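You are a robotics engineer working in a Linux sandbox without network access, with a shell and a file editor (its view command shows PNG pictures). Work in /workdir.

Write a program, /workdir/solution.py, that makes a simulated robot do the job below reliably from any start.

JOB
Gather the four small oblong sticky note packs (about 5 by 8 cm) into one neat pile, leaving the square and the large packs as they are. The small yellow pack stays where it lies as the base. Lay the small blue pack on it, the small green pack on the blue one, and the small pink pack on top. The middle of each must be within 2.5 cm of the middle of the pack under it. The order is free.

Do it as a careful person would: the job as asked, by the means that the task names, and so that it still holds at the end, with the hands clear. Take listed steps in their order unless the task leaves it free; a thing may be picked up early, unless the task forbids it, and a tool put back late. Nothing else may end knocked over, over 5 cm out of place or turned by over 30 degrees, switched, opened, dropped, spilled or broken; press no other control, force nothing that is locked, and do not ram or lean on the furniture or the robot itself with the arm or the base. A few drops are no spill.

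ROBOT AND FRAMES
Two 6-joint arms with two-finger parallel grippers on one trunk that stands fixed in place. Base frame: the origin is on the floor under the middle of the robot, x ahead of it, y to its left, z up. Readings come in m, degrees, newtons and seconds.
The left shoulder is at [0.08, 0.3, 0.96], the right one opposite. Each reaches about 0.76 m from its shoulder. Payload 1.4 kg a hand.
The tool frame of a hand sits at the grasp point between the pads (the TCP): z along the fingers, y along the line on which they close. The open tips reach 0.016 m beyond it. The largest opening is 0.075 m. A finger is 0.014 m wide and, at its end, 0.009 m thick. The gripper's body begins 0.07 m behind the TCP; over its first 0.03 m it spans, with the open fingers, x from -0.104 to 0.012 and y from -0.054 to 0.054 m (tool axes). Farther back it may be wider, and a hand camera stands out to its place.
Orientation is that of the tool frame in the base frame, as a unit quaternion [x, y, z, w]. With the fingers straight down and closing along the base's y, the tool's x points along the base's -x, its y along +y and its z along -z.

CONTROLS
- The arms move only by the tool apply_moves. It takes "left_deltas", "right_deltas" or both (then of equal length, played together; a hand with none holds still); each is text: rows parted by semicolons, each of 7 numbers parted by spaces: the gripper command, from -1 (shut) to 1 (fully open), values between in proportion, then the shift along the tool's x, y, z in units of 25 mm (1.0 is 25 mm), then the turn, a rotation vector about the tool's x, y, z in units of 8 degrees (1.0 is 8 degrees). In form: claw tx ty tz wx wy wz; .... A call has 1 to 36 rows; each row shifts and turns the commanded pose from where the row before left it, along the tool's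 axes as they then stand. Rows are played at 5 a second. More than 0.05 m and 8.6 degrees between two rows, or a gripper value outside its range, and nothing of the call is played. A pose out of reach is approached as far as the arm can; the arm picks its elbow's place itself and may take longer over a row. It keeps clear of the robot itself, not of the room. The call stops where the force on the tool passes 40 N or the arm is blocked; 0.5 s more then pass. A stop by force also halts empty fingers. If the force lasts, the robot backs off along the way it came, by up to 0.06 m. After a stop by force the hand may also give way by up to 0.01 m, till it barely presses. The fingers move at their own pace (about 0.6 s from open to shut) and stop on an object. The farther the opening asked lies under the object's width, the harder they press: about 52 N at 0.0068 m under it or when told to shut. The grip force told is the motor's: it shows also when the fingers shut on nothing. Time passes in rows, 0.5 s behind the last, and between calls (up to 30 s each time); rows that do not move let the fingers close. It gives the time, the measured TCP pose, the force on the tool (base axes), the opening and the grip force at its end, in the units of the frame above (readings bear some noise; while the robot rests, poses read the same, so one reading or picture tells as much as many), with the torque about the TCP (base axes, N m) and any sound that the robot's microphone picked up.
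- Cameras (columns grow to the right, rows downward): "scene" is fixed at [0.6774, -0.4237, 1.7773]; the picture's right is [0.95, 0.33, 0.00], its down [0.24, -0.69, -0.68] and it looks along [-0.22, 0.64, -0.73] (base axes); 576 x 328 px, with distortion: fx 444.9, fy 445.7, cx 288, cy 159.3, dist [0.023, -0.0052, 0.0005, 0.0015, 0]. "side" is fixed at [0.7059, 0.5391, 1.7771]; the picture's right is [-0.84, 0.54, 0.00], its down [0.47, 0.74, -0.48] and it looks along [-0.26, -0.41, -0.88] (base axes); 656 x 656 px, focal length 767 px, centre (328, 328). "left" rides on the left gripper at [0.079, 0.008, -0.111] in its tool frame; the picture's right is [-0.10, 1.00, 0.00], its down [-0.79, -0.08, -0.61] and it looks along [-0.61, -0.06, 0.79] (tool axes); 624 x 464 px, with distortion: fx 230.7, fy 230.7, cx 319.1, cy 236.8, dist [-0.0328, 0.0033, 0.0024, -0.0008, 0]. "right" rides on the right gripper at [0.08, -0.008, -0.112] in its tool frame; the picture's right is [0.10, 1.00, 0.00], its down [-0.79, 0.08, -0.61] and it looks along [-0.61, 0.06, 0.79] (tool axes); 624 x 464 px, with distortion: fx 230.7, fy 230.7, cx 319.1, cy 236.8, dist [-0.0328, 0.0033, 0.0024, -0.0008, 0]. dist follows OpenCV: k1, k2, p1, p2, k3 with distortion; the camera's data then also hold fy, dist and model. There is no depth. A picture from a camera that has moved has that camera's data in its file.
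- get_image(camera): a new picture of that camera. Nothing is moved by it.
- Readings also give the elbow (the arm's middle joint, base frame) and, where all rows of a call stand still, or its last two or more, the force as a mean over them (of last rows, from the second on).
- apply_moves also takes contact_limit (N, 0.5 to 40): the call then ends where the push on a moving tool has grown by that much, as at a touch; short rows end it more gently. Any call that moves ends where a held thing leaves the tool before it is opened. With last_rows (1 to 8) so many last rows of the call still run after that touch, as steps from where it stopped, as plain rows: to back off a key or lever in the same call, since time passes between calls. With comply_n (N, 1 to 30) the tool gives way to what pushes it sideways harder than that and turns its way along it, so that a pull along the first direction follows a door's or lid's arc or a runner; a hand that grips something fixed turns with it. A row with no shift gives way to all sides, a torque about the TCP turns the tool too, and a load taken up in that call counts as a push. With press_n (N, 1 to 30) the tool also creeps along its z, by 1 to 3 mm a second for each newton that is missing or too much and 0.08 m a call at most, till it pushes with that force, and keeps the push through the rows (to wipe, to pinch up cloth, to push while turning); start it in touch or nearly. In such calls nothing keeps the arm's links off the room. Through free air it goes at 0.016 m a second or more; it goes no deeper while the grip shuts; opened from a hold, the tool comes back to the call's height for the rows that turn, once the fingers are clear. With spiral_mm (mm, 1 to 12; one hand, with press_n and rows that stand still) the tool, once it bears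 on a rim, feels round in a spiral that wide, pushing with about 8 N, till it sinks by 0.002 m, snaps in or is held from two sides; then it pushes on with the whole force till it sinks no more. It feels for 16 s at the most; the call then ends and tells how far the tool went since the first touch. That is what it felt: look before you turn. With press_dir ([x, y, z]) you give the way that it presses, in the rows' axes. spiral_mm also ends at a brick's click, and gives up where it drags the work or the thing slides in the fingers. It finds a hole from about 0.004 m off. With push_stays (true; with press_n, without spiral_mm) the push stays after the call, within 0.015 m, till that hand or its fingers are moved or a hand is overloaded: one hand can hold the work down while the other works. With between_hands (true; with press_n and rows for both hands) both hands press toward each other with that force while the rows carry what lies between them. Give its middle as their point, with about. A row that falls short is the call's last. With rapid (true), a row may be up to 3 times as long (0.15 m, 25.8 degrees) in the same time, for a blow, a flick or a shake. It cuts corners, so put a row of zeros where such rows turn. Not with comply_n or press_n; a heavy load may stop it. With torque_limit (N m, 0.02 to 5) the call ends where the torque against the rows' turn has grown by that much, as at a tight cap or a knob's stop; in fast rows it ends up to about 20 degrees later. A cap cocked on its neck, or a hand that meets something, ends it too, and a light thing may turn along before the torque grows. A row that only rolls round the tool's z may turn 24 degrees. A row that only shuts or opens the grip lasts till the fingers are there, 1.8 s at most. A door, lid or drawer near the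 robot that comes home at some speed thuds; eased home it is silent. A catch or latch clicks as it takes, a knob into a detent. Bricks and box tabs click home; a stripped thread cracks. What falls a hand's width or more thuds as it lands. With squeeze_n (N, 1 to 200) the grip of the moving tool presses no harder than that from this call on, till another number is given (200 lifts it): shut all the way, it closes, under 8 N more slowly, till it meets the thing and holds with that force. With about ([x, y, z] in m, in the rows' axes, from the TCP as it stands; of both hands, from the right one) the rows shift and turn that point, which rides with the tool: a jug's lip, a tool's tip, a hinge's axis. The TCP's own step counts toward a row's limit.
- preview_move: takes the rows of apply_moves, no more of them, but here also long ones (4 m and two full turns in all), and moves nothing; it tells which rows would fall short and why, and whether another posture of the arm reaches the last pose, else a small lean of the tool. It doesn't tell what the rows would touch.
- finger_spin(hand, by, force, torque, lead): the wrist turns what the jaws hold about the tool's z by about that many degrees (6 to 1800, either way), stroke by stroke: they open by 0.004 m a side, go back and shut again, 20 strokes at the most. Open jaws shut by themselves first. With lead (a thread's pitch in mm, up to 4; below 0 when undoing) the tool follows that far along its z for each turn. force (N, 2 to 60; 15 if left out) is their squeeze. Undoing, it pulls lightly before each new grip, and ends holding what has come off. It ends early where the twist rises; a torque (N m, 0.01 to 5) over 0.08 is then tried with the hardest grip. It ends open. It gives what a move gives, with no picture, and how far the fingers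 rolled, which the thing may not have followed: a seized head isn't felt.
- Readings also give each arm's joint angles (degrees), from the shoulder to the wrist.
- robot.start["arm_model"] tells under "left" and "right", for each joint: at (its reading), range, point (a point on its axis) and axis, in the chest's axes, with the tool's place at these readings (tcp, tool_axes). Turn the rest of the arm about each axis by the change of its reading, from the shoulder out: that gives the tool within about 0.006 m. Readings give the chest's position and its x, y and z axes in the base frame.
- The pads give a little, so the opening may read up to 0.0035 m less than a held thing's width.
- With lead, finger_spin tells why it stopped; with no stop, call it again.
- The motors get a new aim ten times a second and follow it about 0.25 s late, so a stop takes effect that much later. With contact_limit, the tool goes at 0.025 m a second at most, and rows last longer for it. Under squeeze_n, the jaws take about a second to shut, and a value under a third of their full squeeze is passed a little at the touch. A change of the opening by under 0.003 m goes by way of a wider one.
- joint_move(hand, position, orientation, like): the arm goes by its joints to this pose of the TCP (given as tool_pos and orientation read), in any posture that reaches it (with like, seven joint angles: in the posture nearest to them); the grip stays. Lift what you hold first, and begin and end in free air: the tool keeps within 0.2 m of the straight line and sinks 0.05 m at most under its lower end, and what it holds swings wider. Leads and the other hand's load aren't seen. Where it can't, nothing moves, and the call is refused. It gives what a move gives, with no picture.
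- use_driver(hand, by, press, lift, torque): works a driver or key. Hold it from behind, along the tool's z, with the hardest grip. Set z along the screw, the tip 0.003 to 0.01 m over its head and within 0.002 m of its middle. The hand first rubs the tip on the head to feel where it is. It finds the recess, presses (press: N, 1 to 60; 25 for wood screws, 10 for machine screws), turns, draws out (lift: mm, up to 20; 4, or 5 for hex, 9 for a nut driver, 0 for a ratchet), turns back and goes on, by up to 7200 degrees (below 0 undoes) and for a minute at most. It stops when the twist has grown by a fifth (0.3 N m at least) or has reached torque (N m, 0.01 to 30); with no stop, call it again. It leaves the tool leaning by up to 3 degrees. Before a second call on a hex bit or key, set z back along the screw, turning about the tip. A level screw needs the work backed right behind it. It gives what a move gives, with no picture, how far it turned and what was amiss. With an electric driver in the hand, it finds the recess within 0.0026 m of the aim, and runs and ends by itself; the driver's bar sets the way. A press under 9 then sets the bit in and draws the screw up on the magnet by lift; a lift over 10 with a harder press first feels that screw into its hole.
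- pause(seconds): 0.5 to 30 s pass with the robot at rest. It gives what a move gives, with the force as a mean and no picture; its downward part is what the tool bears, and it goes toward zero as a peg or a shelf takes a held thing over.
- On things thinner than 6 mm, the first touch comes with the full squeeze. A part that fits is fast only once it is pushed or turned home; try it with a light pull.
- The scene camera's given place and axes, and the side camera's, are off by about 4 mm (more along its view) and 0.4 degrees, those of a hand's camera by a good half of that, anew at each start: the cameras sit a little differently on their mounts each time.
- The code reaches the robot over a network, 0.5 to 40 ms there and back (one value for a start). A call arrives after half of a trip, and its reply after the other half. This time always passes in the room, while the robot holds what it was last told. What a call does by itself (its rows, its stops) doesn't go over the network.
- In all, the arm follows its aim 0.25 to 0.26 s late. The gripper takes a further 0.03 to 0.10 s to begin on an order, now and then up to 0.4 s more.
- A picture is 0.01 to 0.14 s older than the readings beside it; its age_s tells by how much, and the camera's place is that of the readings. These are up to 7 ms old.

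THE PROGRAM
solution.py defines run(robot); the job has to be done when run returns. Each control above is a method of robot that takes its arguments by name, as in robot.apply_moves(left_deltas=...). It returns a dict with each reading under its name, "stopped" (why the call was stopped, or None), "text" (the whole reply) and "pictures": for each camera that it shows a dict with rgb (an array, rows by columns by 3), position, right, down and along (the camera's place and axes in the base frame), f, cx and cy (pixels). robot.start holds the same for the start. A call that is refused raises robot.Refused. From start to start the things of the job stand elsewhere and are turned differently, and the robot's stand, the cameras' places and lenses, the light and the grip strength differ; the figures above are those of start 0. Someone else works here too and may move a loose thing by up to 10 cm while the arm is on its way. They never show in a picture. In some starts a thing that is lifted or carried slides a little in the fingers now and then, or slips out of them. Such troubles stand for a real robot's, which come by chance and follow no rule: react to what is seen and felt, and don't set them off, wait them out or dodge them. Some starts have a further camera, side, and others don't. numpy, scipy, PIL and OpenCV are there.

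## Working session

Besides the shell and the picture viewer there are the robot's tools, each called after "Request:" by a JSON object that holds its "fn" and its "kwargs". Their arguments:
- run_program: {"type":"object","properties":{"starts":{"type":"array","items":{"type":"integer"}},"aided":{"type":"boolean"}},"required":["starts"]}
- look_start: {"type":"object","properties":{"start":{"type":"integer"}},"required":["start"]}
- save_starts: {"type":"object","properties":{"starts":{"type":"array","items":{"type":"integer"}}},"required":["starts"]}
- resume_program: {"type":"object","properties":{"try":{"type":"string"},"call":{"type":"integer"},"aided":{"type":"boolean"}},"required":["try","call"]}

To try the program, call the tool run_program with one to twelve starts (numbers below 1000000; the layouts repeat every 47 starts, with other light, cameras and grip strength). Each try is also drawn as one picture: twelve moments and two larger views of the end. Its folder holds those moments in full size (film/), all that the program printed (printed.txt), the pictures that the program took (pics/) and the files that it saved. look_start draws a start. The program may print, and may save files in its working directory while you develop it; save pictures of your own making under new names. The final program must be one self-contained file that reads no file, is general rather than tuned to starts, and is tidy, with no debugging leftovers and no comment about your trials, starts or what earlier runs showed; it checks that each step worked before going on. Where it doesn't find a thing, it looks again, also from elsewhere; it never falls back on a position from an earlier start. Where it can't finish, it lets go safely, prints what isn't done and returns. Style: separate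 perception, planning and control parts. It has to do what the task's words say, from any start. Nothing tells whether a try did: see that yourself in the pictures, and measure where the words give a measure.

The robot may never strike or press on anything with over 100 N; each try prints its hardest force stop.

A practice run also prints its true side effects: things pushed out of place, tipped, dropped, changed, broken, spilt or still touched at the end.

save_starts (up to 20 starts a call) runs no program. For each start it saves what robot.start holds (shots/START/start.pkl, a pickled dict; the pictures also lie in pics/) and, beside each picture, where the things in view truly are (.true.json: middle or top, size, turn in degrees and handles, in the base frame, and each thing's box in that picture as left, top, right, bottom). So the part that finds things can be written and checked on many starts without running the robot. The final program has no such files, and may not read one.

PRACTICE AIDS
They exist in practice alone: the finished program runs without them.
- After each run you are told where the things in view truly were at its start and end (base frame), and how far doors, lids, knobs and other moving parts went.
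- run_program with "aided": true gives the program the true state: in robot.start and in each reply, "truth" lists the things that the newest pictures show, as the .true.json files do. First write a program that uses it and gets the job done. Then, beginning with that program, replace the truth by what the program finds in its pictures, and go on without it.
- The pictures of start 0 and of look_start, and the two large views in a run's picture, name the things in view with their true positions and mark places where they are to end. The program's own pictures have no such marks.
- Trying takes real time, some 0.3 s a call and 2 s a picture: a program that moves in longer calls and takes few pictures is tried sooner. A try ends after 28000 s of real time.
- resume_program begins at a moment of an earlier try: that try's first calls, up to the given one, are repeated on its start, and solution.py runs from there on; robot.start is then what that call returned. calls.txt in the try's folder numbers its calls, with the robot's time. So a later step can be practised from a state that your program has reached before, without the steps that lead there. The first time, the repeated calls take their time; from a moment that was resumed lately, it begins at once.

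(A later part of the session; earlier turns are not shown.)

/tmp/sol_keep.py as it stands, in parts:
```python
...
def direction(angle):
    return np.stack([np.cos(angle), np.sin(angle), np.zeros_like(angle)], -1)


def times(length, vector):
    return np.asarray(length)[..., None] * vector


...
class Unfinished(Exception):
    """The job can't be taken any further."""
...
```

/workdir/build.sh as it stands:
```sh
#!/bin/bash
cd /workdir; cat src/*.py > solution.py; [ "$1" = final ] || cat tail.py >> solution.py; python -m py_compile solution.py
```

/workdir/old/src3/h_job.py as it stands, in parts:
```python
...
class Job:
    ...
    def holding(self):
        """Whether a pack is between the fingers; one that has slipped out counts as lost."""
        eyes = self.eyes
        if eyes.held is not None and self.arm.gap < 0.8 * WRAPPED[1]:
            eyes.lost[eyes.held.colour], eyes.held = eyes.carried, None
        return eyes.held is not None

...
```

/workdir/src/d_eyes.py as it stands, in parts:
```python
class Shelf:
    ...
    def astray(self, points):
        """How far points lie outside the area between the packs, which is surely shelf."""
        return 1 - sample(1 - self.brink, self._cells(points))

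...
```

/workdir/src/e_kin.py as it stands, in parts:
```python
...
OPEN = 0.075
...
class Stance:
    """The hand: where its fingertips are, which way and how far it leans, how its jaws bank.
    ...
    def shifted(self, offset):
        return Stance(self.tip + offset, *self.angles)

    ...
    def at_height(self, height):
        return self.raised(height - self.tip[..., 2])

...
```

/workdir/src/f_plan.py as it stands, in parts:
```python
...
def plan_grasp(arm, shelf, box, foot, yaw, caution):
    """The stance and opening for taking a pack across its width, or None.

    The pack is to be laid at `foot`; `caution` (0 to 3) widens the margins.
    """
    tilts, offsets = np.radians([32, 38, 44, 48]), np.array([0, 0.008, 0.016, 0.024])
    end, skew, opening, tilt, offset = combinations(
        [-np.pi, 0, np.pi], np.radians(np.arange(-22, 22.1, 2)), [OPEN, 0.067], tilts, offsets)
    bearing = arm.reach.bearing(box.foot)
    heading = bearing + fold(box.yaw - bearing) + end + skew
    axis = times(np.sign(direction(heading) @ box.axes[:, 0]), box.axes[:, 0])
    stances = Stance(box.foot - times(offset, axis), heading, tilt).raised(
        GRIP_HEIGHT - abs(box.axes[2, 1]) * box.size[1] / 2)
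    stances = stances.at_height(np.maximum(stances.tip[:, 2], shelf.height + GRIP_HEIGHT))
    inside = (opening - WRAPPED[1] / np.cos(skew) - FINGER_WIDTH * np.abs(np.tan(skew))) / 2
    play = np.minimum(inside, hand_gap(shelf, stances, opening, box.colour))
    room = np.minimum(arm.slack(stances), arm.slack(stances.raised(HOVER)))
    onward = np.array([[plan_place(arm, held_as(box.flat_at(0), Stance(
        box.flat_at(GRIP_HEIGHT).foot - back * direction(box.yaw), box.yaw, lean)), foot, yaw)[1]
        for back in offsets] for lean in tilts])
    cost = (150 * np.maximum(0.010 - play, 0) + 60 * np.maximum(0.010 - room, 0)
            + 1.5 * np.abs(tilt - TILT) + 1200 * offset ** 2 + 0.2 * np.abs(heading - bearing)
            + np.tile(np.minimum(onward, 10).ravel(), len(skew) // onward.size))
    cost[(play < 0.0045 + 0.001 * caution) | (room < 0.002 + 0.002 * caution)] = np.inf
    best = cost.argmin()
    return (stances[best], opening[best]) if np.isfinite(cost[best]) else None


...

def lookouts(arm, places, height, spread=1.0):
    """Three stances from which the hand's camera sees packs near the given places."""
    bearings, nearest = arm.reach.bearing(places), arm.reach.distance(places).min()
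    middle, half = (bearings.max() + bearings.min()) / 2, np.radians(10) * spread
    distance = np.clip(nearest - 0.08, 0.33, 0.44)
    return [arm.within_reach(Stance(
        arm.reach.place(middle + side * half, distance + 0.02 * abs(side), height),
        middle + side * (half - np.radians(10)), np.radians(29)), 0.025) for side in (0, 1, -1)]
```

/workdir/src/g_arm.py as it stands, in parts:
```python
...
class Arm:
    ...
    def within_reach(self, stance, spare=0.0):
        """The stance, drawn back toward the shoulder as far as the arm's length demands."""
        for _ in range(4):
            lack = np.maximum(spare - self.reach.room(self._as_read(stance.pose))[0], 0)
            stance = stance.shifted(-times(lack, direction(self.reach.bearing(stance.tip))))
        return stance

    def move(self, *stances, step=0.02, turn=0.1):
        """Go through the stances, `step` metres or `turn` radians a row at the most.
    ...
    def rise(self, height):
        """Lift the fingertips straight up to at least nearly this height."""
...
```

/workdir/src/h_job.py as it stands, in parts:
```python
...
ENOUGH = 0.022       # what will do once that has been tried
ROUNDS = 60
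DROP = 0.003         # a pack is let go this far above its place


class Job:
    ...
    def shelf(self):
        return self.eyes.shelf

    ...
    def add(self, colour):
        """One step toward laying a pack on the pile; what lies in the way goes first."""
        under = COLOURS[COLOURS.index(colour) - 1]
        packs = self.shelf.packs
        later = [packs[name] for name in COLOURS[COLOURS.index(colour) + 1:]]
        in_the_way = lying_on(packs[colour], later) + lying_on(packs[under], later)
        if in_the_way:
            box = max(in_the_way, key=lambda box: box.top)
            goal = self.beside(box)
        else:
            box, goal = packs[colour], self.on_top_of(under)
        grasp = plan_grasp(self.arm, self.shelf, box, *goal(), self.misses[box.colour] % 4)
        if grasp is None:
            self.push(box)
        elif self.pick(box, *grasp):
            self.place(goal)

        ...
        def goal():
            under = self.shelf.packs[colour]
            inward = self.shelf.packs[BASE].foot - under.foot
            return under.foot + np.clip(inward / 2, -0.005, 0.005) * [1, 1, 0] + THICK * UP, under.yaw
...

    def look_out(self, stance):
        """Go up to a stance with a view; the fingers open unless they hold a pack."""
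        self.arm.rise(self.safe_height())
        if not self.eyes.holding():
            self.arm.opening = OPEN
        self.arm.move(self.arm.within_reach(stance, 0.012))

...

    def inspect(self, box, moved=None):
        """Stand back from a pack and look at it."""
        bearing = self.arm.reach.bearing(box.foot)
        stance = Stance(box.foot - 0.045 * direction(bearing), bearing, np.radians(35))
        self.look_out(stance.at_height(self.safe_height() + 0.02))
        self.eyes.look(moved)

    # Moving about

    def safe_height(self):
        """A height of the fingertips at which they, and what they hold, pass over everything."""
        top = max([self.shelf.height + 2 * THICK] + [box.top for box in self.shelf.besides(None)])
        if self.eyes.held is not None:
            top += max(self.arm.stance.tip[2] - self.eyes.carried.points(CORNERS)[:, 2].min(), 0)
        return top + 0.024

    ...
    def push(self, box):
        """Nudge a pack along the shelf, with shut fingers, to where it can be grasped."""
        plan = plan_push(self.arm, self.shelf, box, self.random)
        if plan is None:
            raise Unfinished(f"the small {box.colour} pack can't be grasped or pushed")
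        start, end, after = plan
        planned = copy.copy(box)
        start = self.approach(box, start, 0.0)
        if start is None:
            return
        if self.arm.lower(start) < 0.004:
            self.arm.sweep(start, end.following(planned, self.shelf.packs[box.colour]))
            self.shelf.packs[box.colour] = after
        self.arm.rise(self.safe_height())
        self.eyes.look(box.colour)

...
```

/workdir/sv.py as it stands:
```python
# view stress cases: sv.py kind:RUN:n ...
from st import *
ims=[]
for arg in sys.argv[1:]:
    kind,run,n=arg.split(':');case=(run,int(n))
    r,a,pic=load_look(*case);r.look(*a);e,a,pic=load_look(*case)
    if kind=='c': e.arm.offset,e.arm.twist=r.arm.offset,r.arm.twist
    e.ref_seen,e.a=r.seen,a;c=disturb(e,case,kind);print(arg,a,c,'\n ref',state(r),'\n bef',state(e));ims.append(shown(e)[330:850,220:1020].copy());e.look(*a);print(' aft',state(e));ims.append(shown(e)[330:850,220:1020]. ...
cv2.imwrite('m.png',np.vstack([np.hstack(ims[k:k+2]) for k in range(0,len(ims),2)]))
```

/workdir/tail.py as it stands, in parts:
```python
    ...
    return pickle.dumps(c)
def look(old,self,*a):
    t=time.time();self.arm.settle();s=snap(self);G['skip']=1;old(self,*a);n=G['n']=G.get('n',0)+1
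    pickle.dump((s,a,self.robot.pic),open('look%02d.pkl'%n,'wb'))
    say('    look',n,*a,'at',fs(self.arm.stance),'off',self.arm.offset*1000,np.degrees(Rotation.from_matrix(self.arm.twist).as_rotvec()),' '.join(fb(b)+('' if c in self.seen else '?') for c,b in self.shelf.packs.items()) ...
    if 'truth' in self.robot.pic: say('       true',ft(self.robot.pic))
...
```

```bash
cd /workdir; export OMP_NUM_THREADS=1; python sv.py m:024_start26:13 m:024_start16:5 m:024_start25:8
```

```text
m:024_start26:13 () green 
 ref tip [535. 323.  25.] y[623 333 -0 y-75 l0] p[538 331 -0 y-90 l0] b[624 330 10 y-41 l0] g[620 329 20 y-39 l0] 
 bef tip [536. 324.  25.] y[622 333 -0 y-75 l0] p[539 331 -0 y-90 l0] b[623 329 10 y-41 l0] g[711 349 20 y-28 l0]
 aft tip [535. 323.  25.] y[622 333 -0 y-75 l0] p[539 331 -0 y90 l0] g[664 348 10 y50 l0] LOST ['blue']
m:024_start16:5 () yellow 
 ref tip [485. 294. 131.] y[638 404 0 y-76 l0] g[584 150 0 y32 l0] p[523 412 4 y1 l3] held b[483 294 126 y-2 l13] 
 bef tip [464. 292. 119.] y[618 417 0 y-57 l0] g[583 151 0 y33 l0]? LOST ['pink'] held b[464 291 115 y-1 l16]
 aft tip [482. 297. 131.] y[619 402 0 y-73 l0] g[583 150 0 y34 l0] p[512 411 0 y3 l0] held b[480 296 126 y-1 l14]
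m:024_start25:8 ('green',) pink 
 ref tip [538. 353.  69.] y[582 359 0 y73 l0] p[493 388 0 y-90 l0] b[582 359 10 y65 l0] g[582 358 20 y64 l0] 
 bef tip [538. 351.  72.] y[582 359 0 y73 l0] p[509 388 0 y-82 l0] b[581 358 10 y64 l0] g[581 358 20 y63 l0]?
 aft tip [558. 360.  70.] y[602 371 0 y80 l0] p[509 388 0 y-82 l0] b[601 371 10 y72 l0] g[601 370 20 y72 l0]
```

View /workdir/m.png

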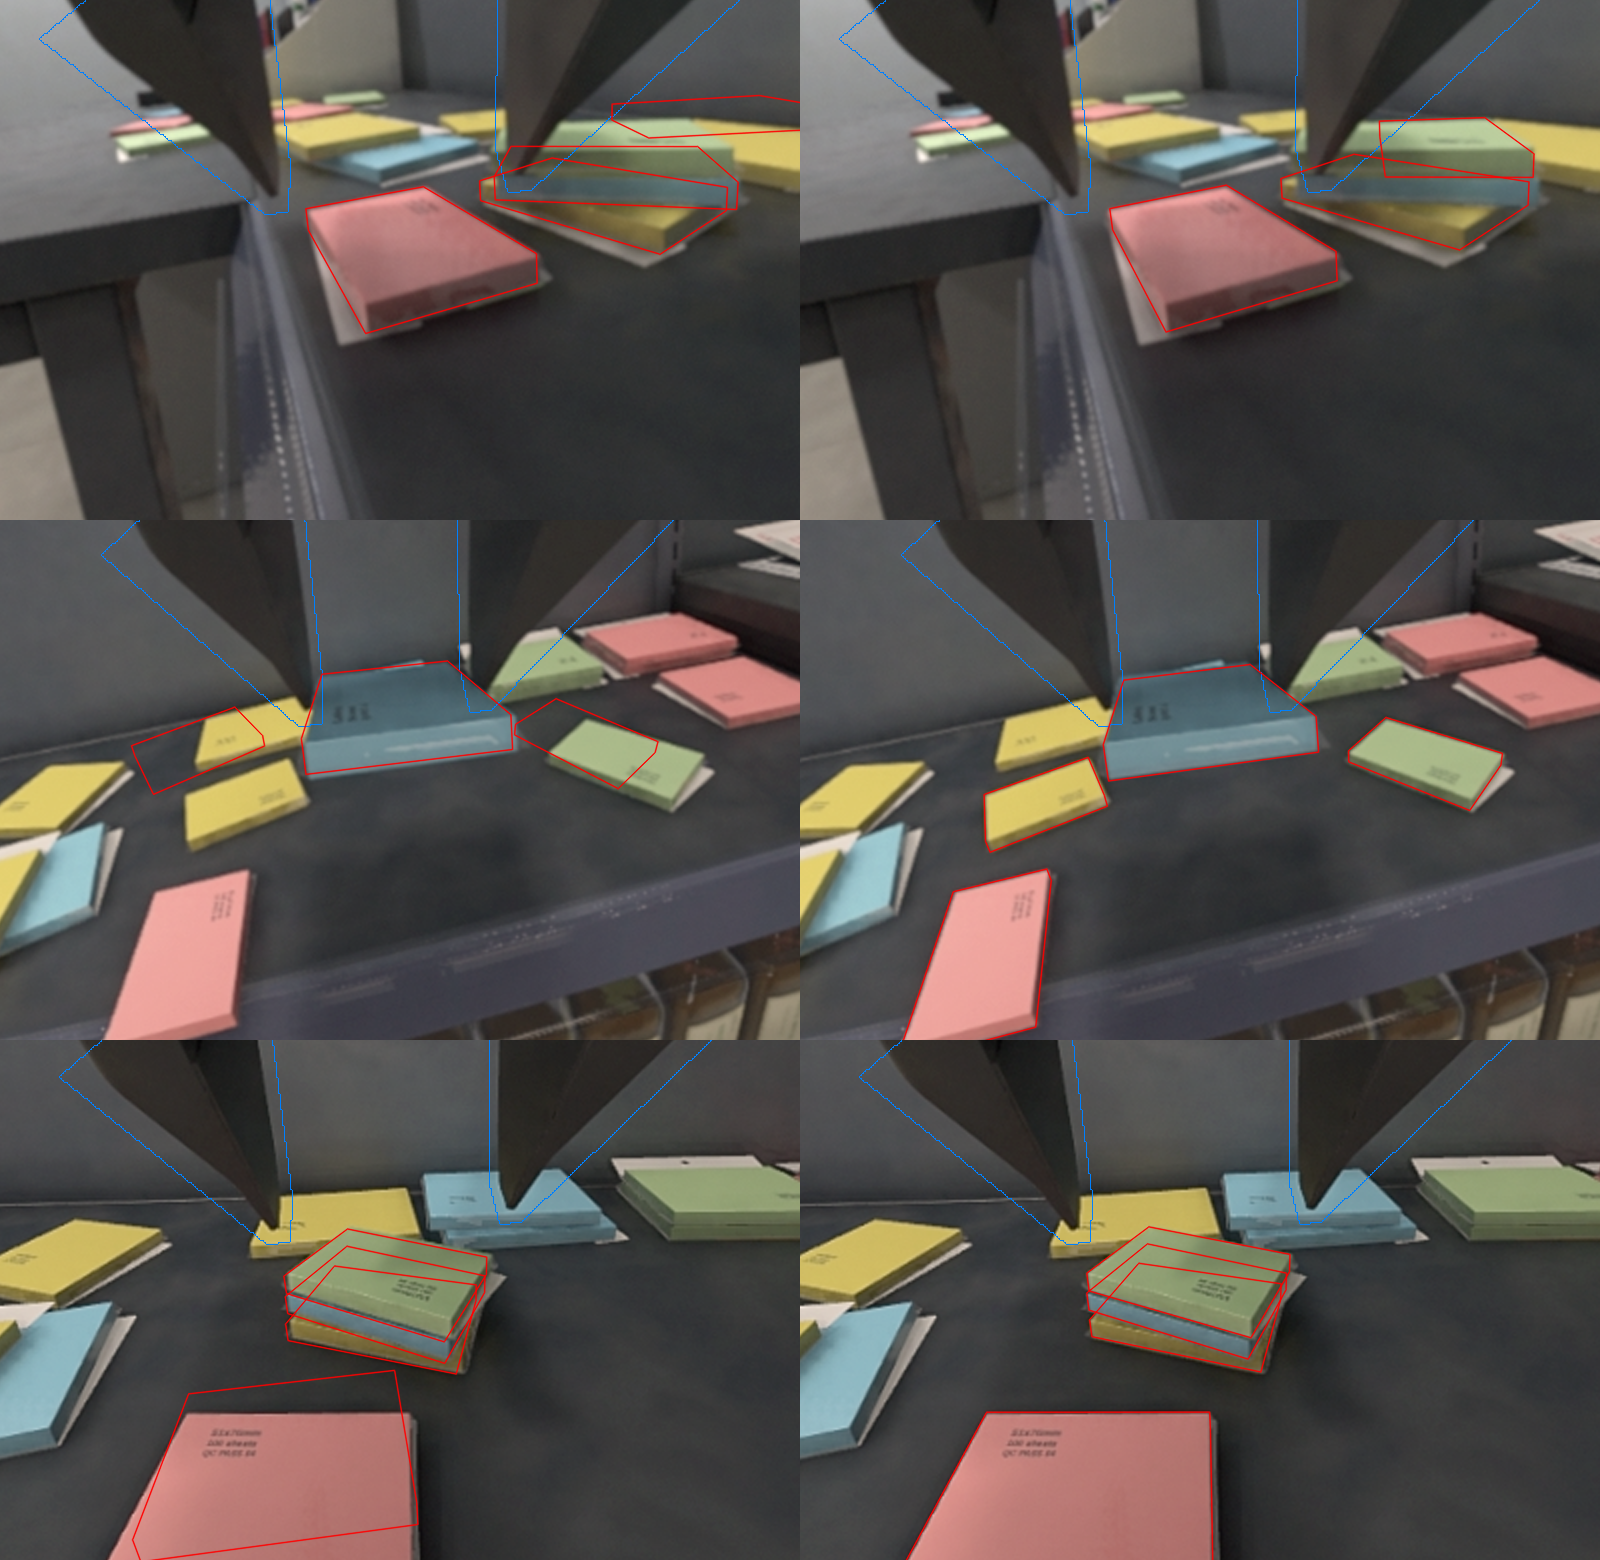

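```bash
cd /workdir; python - <<'EOF'
p='src/h_job.py';s=open(p).read()
s=s.replace('''ROUNDS = 60
''','''ROUNDS = 60
CAUTION = (0, 1, 2, 0, -1, -2)       # after each miss, a grasp is planned with other margins
''')
s=s.replace('''        grasp = plan_grasp(self.arm, self.shelf, box, *goal(), self.misses[box.colour] % 4)
''','''        misses = self.misses[box.colour]
        if misses >= 2 * len(CAUTION):
            raise Unfinished(f"the small {box.colour} pack can't be grasped")
        grasp = plan_grasp(self.arm, self.shelf, box, *goal(), CAUTION[misses % len(CAUTION)])
''')
s=s.replace('''        if plan is None:
            raise Unfinished(f"the small {box.colour} pack can't be grasped or pushed")
''','''        if plan is None:
            self.misses[box.colour] += 1
            return self.inspect(box, box.colour)
''')
a=s.index('    def look_out(');b=s.index('    # Moving about')
s=s[:a]+'''    def close_view(self, box):
        bearing = self.arm.reach.bearing(box.foot)
        stance = Stance(box.foot - 0.045 * direction(bearing), bearing, np.radians(35))
        return stance.at_height(self.safe_height() + 0.02)

    def look_out(self, stance):
        """Go up to a stance with a view: with open fingers, or with their load over the shelf."""
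        self.arm.rise(self.safe_height())
        if self.eyes.holding():
            stance = over_shelf(self.arm, self.shelf, stance)
        else:
            self.arm.opening = OPEN
        self.arm.move(self.arm.within_reach(stance, 0.012))

    def seek(self):
        """Look for lost packs from one place after another."""
        near = [self.close_view(box) for box in self.eyes.lost.values()]
        for stance in self.lookouts() + near + self.lookouts(2):
            self.look_out(stance)
            self.eyes.look()
            if not self.eyes.lost:
                return
        raise Unfinished("can't find the small pack of colour " + ", ".join(self.eyes.lost))

    def inspect(self, box, moved=None):
        """Stand back from a pack and look at it."""
        self.look_out(self.close_view(box))
        self.eyes.look(moved)

'''+s[b:]
open(p,'w').write(s)
p='src/f_plan.py';s=open(p).read()
s=s.replace("`caution` (0 to 3) widens the margins.","`caution` widens the margins, or narrows them if negative.")
s=s.replace('''def lookouts(''','''def over_shelf(arm, shelf, stance):
    """The stance, moved outward until what slips from the fingers would land on the shelf."""
    outward = times(np.arange(0, 0.2, 0.005), direction(arm.reach.bearing(stance.tip)))
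    return stance.shifted(outward[shelf.astray(stance.tip + outward).argmin()])


def lookouts(''')
open(p,'w').write(s)
EOF
sed -i 's/^def look(old,self,\*a):/def look(old,self,*a):/' tail.py; ./build.sh
```

```text
(no output)
```

Request:
{"fn": "run_program", "kwargs": {"starts": [31,44,41,42,45,46,47,52,60,74], "aided": true}}

```text
start 31: the program ran to its end; ended at 193 s after 94 calls; force stops 0; side effects: none; picture: runs/030_start31/film.png
truly, at the start (base frame, m): small sticky note pack middle [0.476, 0.198, 0.925], turned 177.0 degrees; small sticky note pack middle [0.592, 0.332, 0.925], turned -82.0 degrees; small sticky note pack middle [0.51, 0.098, 0.925], turned -39.0 degrees; small sticky note pack middle [0.484, 0.324, 0.925], turned 67.0 degrees; bottle cap middle [0.495, 0.315, 0.826], turned -87.0 degrees; bottle cap middle [0.495, 0.251, 0.826], turned -91.0 degrees; bottle cap middle [0.495, 0.188, 0.826], turned -89.0 degrees; face mask pouch middle [0.536, -0.238, 1.003], turned -94.0 degrees; face mask pouch middle [0.543, -0.346, 1.001], turned -98.0 degrees; rice wine bottle middle [0.495, 0.315, 0.731], turned -87.0 degrees; rice wine bottle middle [0.495, 0.251, 0.731], turned -91.0 degrees; bottle cap middle [0.495, 0.124, 0.826], turned -94.0 degrees; bottle cap middle [0.547, 0.208, 0.826], turned -90.0 degrees; rice wine bottle middle [0.495, 0.188, 0.731], turned -89.0 degrees; lid middle [0.51, 0.435, 0.722], turned -100.0 degrees; bottle cap middle [0.547, 0.143, 0.826], turned -86.0 degrees
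truly, at the end (base frame, m): small sticky note pack middle [0.604, 0.336, 0.935], turned 142.0 degrees; small sticky note pack middle [0.592, 0.332, 0.925], turned -82.0 degrees; small sticky note pack middle [0.599, 0.34, 0.945], turned -36.0 degrees; small sticky note pack middle [0.599, 0.335, 0.956], turned -35.0 degrees; extra large sticky note pack middle [0.535, 0.486, 0.925], turned -73.0 degrees; large sticky note pack middle [0.527, 0.51, 0.935], turned -82.0 degrees; bottle cap middle [0.495, 0.315, 0.826], turned -87.0 degrees; large sticky note pack middle [0.687, 0.343, 0.925], turned -84.0 degrees; bottle cap middle [0.495, 0.251, 0.826], turned -91.0 degrees; face mask pouch middle [0.536, -0.238, 1.003], turned -94.0 degrees; face mask pouch middle [0.543, -0.346, 1.001], turned -98.0 degrees; large sticky note pack middle [0.693, 0.229, 0.935], turned -90.0 degrees; large sticky note pack middle [0.688, 0.222, 0.925], turned -85.0 degrees; bottle cap middle [0.547, 0.208, 0.826], turned -90.0 degrees; square sticky note pack middle [0.641, 0.5, 0.925], turned -105.0 degrees; bottle cap middle [0.495, 0.188, 0.826], turned -89.0 degrees
The four small packs are piled: yellow, blue, green, pink.

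start 44: the program ran to its end; ended at 220 s after 122 calls; force stops 0; side effects: none; picture: runs/030_start44/film.png
truly, at the start (base frame, m): small sticky note pack middle [0.642, 0.183, 0.925], turned 83.0 degrees; small sticky note pack middle [0.692, 0.332, 0.925], turned -82.0 degrees; small sticky note pack middle [0.587, 0.036, 0.925], turned 83.0 degrees; small sticky note pack middle [0.589, 0.33, 0.925], turned 38.0 degrees; bottle cap middle [0.595, 0.251, 0.826], turned -91.0 degrees; bottle cap middle [0.595, 0.188, 0.826], turned -89.0 degrees; face mask pouch middle [0.636, -0.238, 1.003], turned -94.0 degrees; face mask pouch middle [0.643, -0.346, 1.001], turned -98.0 degrees; rice wine bottle middle [0.595, 0.315, 0.731], turned -87.0 degrees; rice wine bottle middle [0.595, 0.251, 0.731], turned -91.0 degrees; bottle cap middle [0.595, 0.124, 0.826], turned -94.0 degrees; bottle cap middle [0.647, 0.208, 0.826], turned -90.0 degrees; rice wine bottle middle [0.595, 0.188, 0.731], turned -89.0 degrees; lid middle [0.61, 0.435, 0.722], turned -100.0 degrees; bottle cap middle [0.647, 0.143, 0.826], turned -86.0 degrees; extra large sticky note pack middle [0.635, 0.486, 0.925], turned -73.0 degrees
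truly, at the end (base frame, m): small sticky note pack middle [0.703, 0.335, 0.935], turned 168.0 degrees; small sticky note pack middle [0.692, 0.332, 0.925], turned -82.0 degrees; small sticky note pack middle [0.703, 0.333, 0.945], turned 172.0 degrees; small sticky note pack middle [0.7, 0.33, 0.956], turned -6.0 degrees; extra large sticky note pack middle [0.635, 0.486, 0.925], turned -73.0 degrees; large sticky note pack middle [0.627, 0.51, 0.935], turned -82.0 degrees; bottle cap middle [0.595, 0.251, 0.826], turned -91.0 degrees; face mask pouch middle [0.636, -0.238, 1.003], turned -94.0 degrees; face mask pouch middle [0.643, -0.346, 1.001], turned -98.0 degrees; bottle cap middle [0.595, 0.188, 0.826], turned -89.0 degrees; bottle cap middle [0.647, 0.208, 0.826], turned -90.0 degrees; large sticky note pack middle [0.787, 0.344, 0.925], turned -84.0 degrees; face mask pouch middle [0.687, -0.221, 0.998], turned -92.0 degrees; bottle cap middle [0.595, -0.066, 0.826], turned -86.0 degrees; large sticky note pack middle [0.793, 0.229, 0.935], turned -90.0 degrees; large sticky note pack middle [0.788, 0.222, 0.925], turned -85.0 degrees
The four small packs are piled: yellow, blue, green, pink.

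start 41: the program ran to its end; ended at 145 s after 90 calls; force stops 0; side effects: none; picture: runs/030_start41/film.png
truly, at the start (base frame, m): small sticky note pack middle [0.528, 0.191, 0.925], turned -120.0 degrees; small sticky note pack middle [0.584, 0.343, 0.925], turned -8.0 degrees; small sticky note pack middle [0.476, 0.008, 0.925], turned 117.0 degrees; small sticky note pack middle [0.494, 0.335, 0.925], turned -90.0 degrees; bottle cap middle [0.495, 0.315, 0.826], turned -87.0 degrees; bottle cap middle [0.495, 0.251, 0.826], turned -91.0 degrees; bottle cap middle [0.495, 0.188, 0.826], turned -89.0 degrees; face mask pouch middle [0.536, -0.238, 1.003], turned -94.0 degrees; face mask pouch middle [0.543, -0.346, 1.001], turned -98.0 degrees; rice wine bottle middle [0.495, 0.315, 0.731], turned -87.0 degrees; rice wine bottle middle [0.495, 0.251, 0.731], turned -91.0 degrees; bottle cap middle [0.495, 0.124, 0.826], turned -94.0 degrees; bottle cap middle [0.547, 0.208, 0.826], turned -90.0 degrees; rice wine bottle middle [0.495, 0.188, 0.731], turned -89.0 degrees; bottle cap middle [0.547, 0.143, 0.826], turned -86.0 degrees; face mask pouch middle [0.587, -0.221, 0.998], turned -92.0 degrees
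truly, at the end (base frame, m): small sticky note pack middle [0.584, 0.348, 0.935], turned 174.0 degrees; small sticky note pack middle [0.584, 0.343, 0.925], turned -8.0 degrees; small sticky note pack middle [0.586, 0.346, 0.945], turned 173.0 degrees; small sticky note pack middle [0.587, 0.35, 0.956], turned 173.0 degrees; extra large sticky note pack middle [0.535, 0.486, 0.925], turned -73.0 degrees; large sticky note pack middle [0.527, 0.51, 0.935], turned -82.0 degrees; large sticky note pack middle [0.687, 0.344, 0.925], turned -84.0 degrees; large sticky note pack middle [0.693, 0.229, 0.935], turned -90.0 degrees; face mask pouch middle [0.536, -0.238, 1.003], turned -94.0 degrees; square sticky note pack middle [0.641, 0.5, 0.925], turned -105.0 degrees; face mask pouch middle [0.543, -0.346, 1.001], turned -98.0 degrees; large sticky note pack middle [0.688, 0.222, 0.925], turned -85.0 degrees; bottle cap middle [0.547, 0.208, 0.826], turned -90.0 degrees; bottle cap middle [0.495, 0.188, 0.826], turned -89.0 degrees; face mask pouch middle [0.587, -0.221, 0.998], turned -92.0 degrees; bottle cap middle [0.495, -0.066, 0.826], turned -86.0 degrees
The four small packs are piled: yellow, blue, green, pink.

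start 42: the program ran to its end; ended at 158 s after 89 calls; force stops 0; side effects: none; picture: runs/030_start42/film.png
truly, at the start (base frame, m): small sticky note pack middle [0.564, 0.184, 0.925], turned 115.0 degrees; small sticky note pack middle [0.642, 0.332, 0.925], turned -82.0 degrees; small sticky note pack middle [0.58, 0.068, 0.925], turned -24.0 degrees; small sticky note pack middle [0.534, 0.346, 0.925], turned 145.0 degrees; bottle cap middle [0.545, 0.315, 0.826], turned -87.0 degrees; bottle cap middle [0.545, 0.251, 0.826], turned -91.0 degrees; bottle cap middle [0.545, 0.188, 0.826], turned -89.0 degrees; bottle cap middle [0.597, 0.208, 0.826], turned -90.0 degrees; rice wine bottle middle [0.545, 0.315, 0.731], turned -87.0 degrees; rice wine bottle middle [0.545, 0.251, 0.731], turned -91.0 degrees; bottle cap middle [0.545, 0.124, 0.826], turned -94.0 degrees; rice wine bottle middle [0.545, 0.188, 0.731], turned -89.0 degrees; bottle cap middle [0.597, 0.143, 0.826], turned -86.0 degrees; lid middle [0.56, 0.435, 0.722], turned -100.0 degrees; extra large sticky note pack middle [0.585, 0.486, 0.925], turned -73.0 degrees; large sticky note pack middle [0.577, 0.51, 0.935], turned -82.0 degrees
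truly, at the end (base frame, m): small sticky note pack middle [0.648, 0.336, 0.935], turned 143.0 degrees; small sticky note pack middle [0.642, 0.332, 0.925], turned -82.0 degrees; small sticky note pack middle [0.644, 0.336, 0.945], turned -37.0 degrees; small sticky note pack middle [0.65, 0.337, 0.956], turned 145.0 degrees; extra large sticky note pack middle [0.585, 0.486, 0.925], turned -73.0 degrees; large sticky note pack middle [0.577, 0.51, 0.935], turned -82.0 degrees; bottle cap middle [0.545, 0.315, 0.826], turned -87.0 degrees; bottle cap middle [0.545, 0.251, 0.826], turned -91.0 degrees; large sticky note pack middle [0.737, 0.344, 0.925], turned -84.0 degrees; bottle cap middle [0.545, 0.188, 0.826], turned -89.0 degrees; bottle cap middle [0.597, 0.208, 0.826], turned -90.0 degrees; large sticky note pack middle [0.743, 0.229, 0.935], turned -90.0 degrees; large sticky note pack middle [0.738, 0.222, 0.925], turned -85.0 degrees; square sticky note pack middle [0.691, 0.5, 0.925], turned -105.0 degrees; face mask pouch middle [0.586, -0.238, 1.003], turned -94.0 degrees; face mask pouch middle [0.593, -0.346, 1.001], turned -98.0 degrees
The four small packs are piled: yellow, blue, green, pink.

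start 45: the program ran to its end; ended at 213 s after 90 calls; force stops 0; side effects: none; picture: runs/030_start45/film.png
truly, at the start (base frame, m): small sticky note pack middle [0.544, 0.199, 0.925], turned -85.0 degrees; small sticky note pack middle [0.642, 0.332, 0.925], turned -82.0 degrees; small sticky note pack middle [0.606, 0.093, 0.925], turned 101.0 degrees; small sticky note pack middle [0.544, 0.335, 0.925], turned -90.0 degrees; bottle cap middle [0.545, 0.315, 0.826], turned -87.0 degrees; bottle cap middle [0.545, 0.251, 0.826], turned -91.0 degrees; bottle cap middle [0.545, 0.188, 0.826], turned -89.0 degrees; bottle cap middle [0.597, 0.208, 0.826], turned -90.0 degrees; rice wine bottle middle [0.545, 0.315, 0.731], turned -87.0 degrees; rice wine bottle middle [0.545, 0.251, 0.731], turned -91.0 degrees; bottle cap middle [0.545, 0.124, 0.826], turned -94.0 degrees; rice wine bottle middle [0.545, 0.188, 0.731], turned -89.0 degrees; bottle cap middle [0.597, 0.143, 0.826], turned -86.0 degrees; lid middle [0.56, 0.435, 0.722], turned -100.0 degrees; extra large sticky note pack middle [0.585, 0.486, 0.925], turned -73.0 degrees; large sticky note pack middle [0.577, 0.51, 0.935], turned -82.0 degrees
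truly, at the end (base frame, m): small sticky note pack middle [0.645, 0.332, 0.935], turned -33.0 degrees; small sticky note pack middle [0.642, 0.332, 0.925], turned -82.0 degrees; small sticky note pack middle [0.653, 0.33, 0.945], turned 147.0 degrees; small sticky note pack middle [0.652, 0.334, 0.956], turned 147.0 degrees; extra large sticky note pack middle [0.585, 0.486, 0.925], turned -73.0 degrees; large sticky note pack middle [0.577, 0.51, 0.935], turned -82.0 degrees; bottle cap middle [0.545, 0.251, 0.826], turned -91.0 degrees; large sticky note pack middle [0.737, 0.344, 0.925], turned -84.0 degrees; bottle cap middle [0.545, 0.188, 0.826], turned -89.0 degrees; bottle cap middle [0.597, 0.208, 0.826], turned -90.0 degrees; large sticky note pack middle [0.743, 0.229, 0.935], turned -90.0 degrees; large sticky note pack middle [0.738, 0.222, 0.925], turned -85.0 degrees; square sticky note pack middle [0.691, 0.5, 0.925], turned -105.0 degrees; face mask pouch middle [0.586, -0.238, 1.003], turned -94.0 degrees; face mask pouch middle [0.593, -0.346, 1.001], turned -98.0 degrees; bottle cap middle [0.597, 0.143, 0.826], turned -86.0 degrees
The four small packs are piled: yellow, blue, green, pink.

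start 46: the program ran to its end; ended at 223 s after 107 calls; force stops 0; side effects: none; picture: runs/030_start46/film.png
truly, at the start (base frame, m): small sticky note pack middle [0.582, 0.191, 0.925], turned 129.0 degrees; small sticky note pack middle [0.692, 0.332, 0.925], turned -82.0 degrees; small sticky note pack middle [0.657, 0.082, 0.925], turned -45.0 degrees; small sticky note pack middle [0.583, 0.346, 0.925], turned -156.0 degrees; bottle cap middle [0.595, 0.315, 0.826], turned -87.0 degrees; bottle cap middle [0.595, 0.251, 0.826], turned -91.0 degrees; bottle cap middle [0.595, 0.188, 0.826], turned -89.0 degrees; face mask pouch middle [0.636, -0.238, 1.003], turned -94.0 degrees; rice wine bottle middle [0.595, 0.315, 0.731], turned -87.0 degrees; face mask pouch middle [0.643, -0.346, 1.001], turned -98.0 degrees; rice wine bottle middle [0.595, 0.251, 0.731], turned -91.0 degrees; bottle cap middle [0.595, 0.124, 0.826], turned -94.0 degrees; bottle cap middle [0.647, 0.208, 0.826], turned -90.0 degrees; rice wine bottle middle [0.595, 0.188, 0.731], turned -89.0 degrees; lid middle [0.61, 0.435, 0.722], turned -100.0 degrees; bottle cap middle [0.647, 0.143, 0.826], turned -86.0 degrees
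truly, at the end (base frame, m): small sticky note pack middle [0.698, 0.336, 0.935], turned 166.0 degrees; small sticky note pack middle [0.693, 0.332, 0.925], turned -82.0 degrees; small sticky note pack middle [0.698, 0.337, 0.945], turned -1.0 degrees; small sticky note pack middle [0.706, 0.338, 0.956], turned 179.0 degrees; bottle cap middle [0.595, 0.315, 0.826], turned -87.0 degrees; extra large sticky note pack middle [0.635, 0.486, 0.925], turned -73.0 degrees; large sticky note pack middle [0.627, 0.51, 0.935], turned -82.0 degrees; bottle cap middle [0.595, 0.251, 0.826], turned -91.0 degrees; face mask pouch middle [0.636, -0.238, 1.003], turned -94.0 degrees; face mask pouch middle [0.643, -0.346, 1.001], turned -98.0 degrees; bottle cap middle [0.595, 0.188, 0.826], turned -89.0 degrees; bottle cap middle [0.647, 0.208, 0.826], turned -90.0 degrees; large sticky note pack middle [0.787, 0.344, 0.925], turned -84.0 degrees; face mask pouch middle [0.687, -0.221, 0.998], turned -92.0 degrees; bottle cap middle [0.595, 0.124, 0.826], turned -94.0 degrees; large sticky note pack middle [0.793, 0.229, 0.935], turned -90.0 degrees
The four small packs are piled: yellow, blue, green, pink.

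start 47: the program ran to its end; ended at 227 s after 92 calls; force stops 0; side effects: none; picture: runs/030_start47/film.png
truly, at the start (base frame, m): small sticky note pack middle [0.531, 0.244, 0.925], turned 0.0 degrees; small sticky note pack middle [0.642, 0.382, 0.925], turned -82.0 degrees; small sticky note pack middle [0.546, 0.113, 0.925], turned -79.0 degrees; small sticky note pack middle [0.544, 0.385, 0.925], turned -90.0 degrees; bottle cap middle [0.545, 0.301, 0.826], turned -91.0 degrees; bottle cap middle [0.545, 0.238, 0.826], turned -89.0 degrees; bottle cap middle [0.545, 0.174, 0.826], turned -94.0 degrees; rice wine bottle middle [0.545, 0.301, 0.731], turned -91.0 degrees; face mask pouch middle [0.593, -0.296, 1.001], turned -98.0 degrees; bottle cap middle [0.597, 0.258, 0.826], turned -90.0 degrees; rice wine bottle middle [0.545, 0.238, 0.731], turned -89.0 degrees; rice wine bottle middle [0.545, 0.365, 0.731], turned -87.0 degrees; bottle cap middle [0.545, 0.111, 0.826], turned -85.0 degrees; face mask pouch middle [0.586, -0.188, 1.003], turned -94.0 degrees; bottle cap middle [0.597, 0.193, 0.826], turned -86.0 degrees; rice wine bottle middle [0.545, 0.174, 0.731], turned -94.0 degrees
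truly, at the end (base frame, m): small sticky note pack middle [0.646, 0.386, 0.935], turned -33.0 degrees; small sticky note pack middle [0.643, 0.383, 0.925], turned -82.0 degrees; small sticky note pack middle [0.645, 0.389, 0.945], turned -30.0 degrees; small sticky note pack middle [0.651, 0.387, 0.956], turned 149.0 degrees; extra large sticky note pack middle [0.585, 0.536, 0.925], turned -73.0 degrees; bottle cap middle [0.545, 0.301, 0.826], turned -91.0 degrees; large sticky note pack middle [0.577, 0.56, 0.935], turned -82.0 degrees; bottle cap middle [0.545, 0.238, 0.826], turned -89.0 degrees; bottle cap middle [0.597, 0.258, 0.826], turned -90.0 degrees; large sticky note pack middle [0.737, 0.394, 0.925], turned -84.0 degrees; large sticky note pack middle [0.743, 0.279, 0.935], turned -90.0 degrees; large sticky note pack middle [0.738, 0.272, 0.925], turned -85.0 degrees; face mask pouch middle [0.593, -0.296, 1.001], turned -98.0 degrees; square sticky note pack middle [0.691, 0.55, 0.925], turned -105.0 degrees; bottle cap middle [0.597, 0.193, 0.826], turned -86.0 degrees; bottle cap middle [0.545, 0.174, 0.826], turned -94.0 degrees
The four small packs are piled: yellow, blue, green, pink.

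start 52: the program ran to its end; ended at 142 s after 92 calls; force stops 0; side effects: none; picture: runs/030_start52/film.png
truly, at the start (base frame, m): small sticky note pack middle [0.478, 0.192, 0.925], turned -126.0 degrees; small sticky note pack middle [0.584, 0.301, 0.925], turned -16.0 degrees; small sticky note pack middle [0.479, 0.097, 0.925], turned 168.0 degrees; small sticky note pack middle [0.494, 0.335, 0.925], turned -90.0 degrees; bottle cap middle [0.495, 0.315, 0.826], turned -87.0 degrees; bottle cap middle [0.495, 0.251, 0.826], turned -91.0 degrees; bottle cap middle [0.495, 0.188, 0.826], turned -89.0 degrees; face mask pouch middle [0.536, -0.238, 1.003], turned -94.0 degrees; face mask pouch middle [0.543, -0.346, 1.001], turned -98.0 degrees; rice wine bottle middle [0.495, 0.315, 0.731], turned -87.0 degrees; rice wine bottle middle [0.495, 0.251, 0.731], turned -91.0 degrees; bottle cap middle [0.547, 0.208, 0.826], turned -90.0 degrees; bottle cap middle [0.495, 0.124, 0.826], turned -94.0 degrees; rice wine bottle middle [0.495, 0.188, 0.731], turned -89.0 degrees; bottle cap middle [0.547, 0.143, 0.826], turned -86.0 degrees; extra large sticky note pack middle [0.535, 0.486, 0.925], turned -73.0 degrees
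truly, at the end (base frame, m): small sticky note pack middle [0.585, 0.305, 0.935], turned 166.0 degrees; small sticky note pack middle [0.584, 0.301, 0.925], turned -16.0 degrees; small sticky note pack middle [0.587, 0.307, 0.945], turned 166.0 degrees; small sticky note pack middle [0.583, 0.301, 0.956], turned -13.0 degrees; extra large sticky note pack middle [0.535, 0.486, 0.925], turned -73.0 degrees; large sticky note pack middle [0.687, 0.344, 0.925], turned -84.0 degrees; bottle cap middle [0.495, 0.251, 0.826], turned -91.0 degrees; large sticky note pack middle [0.693, 0.229, 0.935], turned -90.0 degrees; large sticky note pack middle [0.527, 0.51, 0.935], turned -82.0 degrees; large sticky note pack middle [0.688, 0.222, 0.925], turned -85.0 degrees; face mask pouch middle [0.536, -0.238, 1.003], turned -94.0 degrees; face mask pouch middle [0.543, -0.346, 1.001], turned -98.0 degrees; bottle cap middle [0.547, 0.208, 0.826], turned -90.0 degrees; bottle cap middle [0.495, 0.188, 0.826], turned -89.0 degrees; square sticky note pack middle [0.641, 0.5, 0.925], turned -105.0 degrees; bottle cap middle [0.547, 0.143, 0.826], turned -86.0 degrees
The four small packs are piled: yellow, blue, green, pink.

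start 60: the program ran to its end; ended at 289 s after 135 calls; force stops 0; side effects: none; picture: runs/030_start60/film.png
truly, at the start (base frame, m): small sticky note pack middle [0.588, 0.238, 0.925], turned -117.0 degrees; small sticky note pack middle [0.642, 0.382, 0.925], turned -82.0 degrees; small sticky note pack middle [0.586, 0.107, 0.925], turned -2.0 degrees; small sticky note pack middle [0.544, 0.385, 0.925], turned -90.0 degrees; bottle cap middle [0.545, 0.301, 0.826], turned -91.0 degrees; bottle cap middle [0.545, 0.238, 0.826], turned -89.0 degrees; bottle cap middle [0.545, 0.365, 0.826], turned -87.0 degrees; bottle cap middle [0.545, 0.174, 0.826], turned -94.0 degrees; bottle cap middle [0.597, 0.258, 0.826], turned -90.0 degrees; rice wine bottle middle [0.545, 0.301, 0.731], turned -91.0 degrees; bottle cap middle [0.597, 0.193, 0.826], turned -86.0 degrees; rice wine bottle middle [0.545, 0.238, 0.731], turned -89.0 degrees; rice wine bottle middle [0.545, 0.365, 0.731], turned -87.0 degrees; bottle cap middle [0.545, 0.111, 0.826], turned -85.0 degrees; rice wine bottle middle [0.545, 0.174, 0.731], turned -94.0 degrees; bottle cap middle [0.597, 0.129, 0.826], turned -90.0 degrees
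truly, at the end (base frame, m): small sticky note pack middle [0.65, 0.388, 0.935], turned -141.0 degrees; small sticky note pack middle [0.642, 0.382, 0.925], turned -82.0 degrees; small sticky note pack middle [0.646, 0.386, 0.945], turned 39.0 degrees; small sticky note pack middle [0.649, 0.39, 0.956], turned -139.0 degrees; extra large sticky note pack middle [0.585, 0.536, 0.925], turned -73.0 degrees; large sticky note pack middle [0.577, 0.56, 0.935], turned -82.0 degrees; bottle cap middle [0.545, 0.301, 0.826], turned -91.0 degrees; bottle cap middle [0.545, 0.238, 0.826], turned -89.0 degrees; bottle cap middle [0.597, 0.258, 0.826], turned -90.0 degrees; large sticky note pack middle [0.737, 0.394, 0.925], turned -84.0 degrees; large sticky note pack middle [0.743, 0.279, 0.935], turned -90.0 degrees; large sticky note pack middle [0.738, 0.272, 0.925], turned -85.0 degrees; face mask pouch middle [0.593, -0.296, 1.001], turned -98.0 degrees; square sticky note pack middle [0.691, 0.55, 0.925], turned -105.0 degrees; bottle cap middle [0.545, 0.174, 0.826], turned -94.0 degrees; bottle cap middle [0.597, 0.193, 0.826], turned -86.0 degrees
The four small packs are piled: yellow, blue, green, pink.

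start 74: the program ran to its end; ended at 220 s after 100 calls; force stops 0; side effects: none; picture: runs/030_start74/film.png
truly, at the start (base frame, m): small sticky note pack middle [0.522, -0.256, 0.925], turned 80.0 degrees; small sticky note pack middle [0.689, -0.219, 0.925], turned -127.0 degrees; small sticky note pack middle [0.488, -0.364, 0.925], turned -36.0 degrees; small sticky note pack middle [0.608, -0.142, 0.925], turned 83.0 degrees; bottle cap middle [0.384, -0.387, 0.826], turned -135.0 degrees; bottle cap middle [0.473, -0.297, 0.826], turned -139.0 degrees; bottle cap middle [0.339, -0.432, 0.826], turned -131.0 degrees; bottle cap middle [0.478, -0.366, 0.826], turned -135.0 degrees; bottle cap middle [0.518, -0.252, 0.826], turned -134.0 degrees; rice wine bottle middle [0.429, -0.342, 0.731], turned -130.0 degrees; rice wine bottle middle [0.384, -0.387, 0.731], turned -135.0 degrees; bottle cap middle [0.524, -0.321, 0.826], turned -131.0 degrees; rice wine bottle middle [0.473, -0.297, 0.731], turned -139.0 degrees; rice wine bottle middle [0.339, -0.432, 0.731], turned -131.0 degrees; square sticky note pack middle [0.427, -0.471, 0.925], turned -138.0 degrees; bottle cap middle [0.563, -0.208, 0.826], turned -136.0 degrees
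truly, at the end (base frame, m): small sticky note pack middle [0.698, -0.219, 0.935], turned 12.0 degrees; small sticky note pack middle [0.69, -0.219, 0.925], turned -127.0 degrees; small sticky note pack middle [0.694, -0.219, 0.945], turned 12.0 degrees; small sticky note pack middle [0.608, -0.142, 0.925], turned 83.0 degrees; bottle cap middle [0.518, -0.252, 0.826], turned -134.0 degrees; bottle cap middle [0.563, -0.208, 0.826], turned -136.0 degrees; bottle cap middle [0.473, -0.297, 0.826], turned -139.0 degrees; bottle cap middle [0.569, -0.275, 0.826], turned -135.0 degrees; bottle cap middle [0.524, -0.321, 0.826], turned -131.0 degrees; bottle cap middle [0.608, -0.163, 0.826], turned -132.0 degrees; large sticky note pack middle [0.688, -0.363, 0.935], turned -135.0 degrees; large sticky note pack middle [0.679, -0.365, 0.925], turned -130.0 degrees; bottle cap middle [0.478, -0.366, 0.826], turned -135.0 degrees; large sticky note pack middle [0.589, -0.463, 0.936], turned -139.0 degrees; large sticky note pack middle [0.582, -0.458, 0.925], turned -138.0 degrees; square sticky note pack middle [0.427, -0.471, 0.925], turned -138.0 degrees
Not finished (can't find the small pack of colour green). Not on the pile: green, pink.
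```

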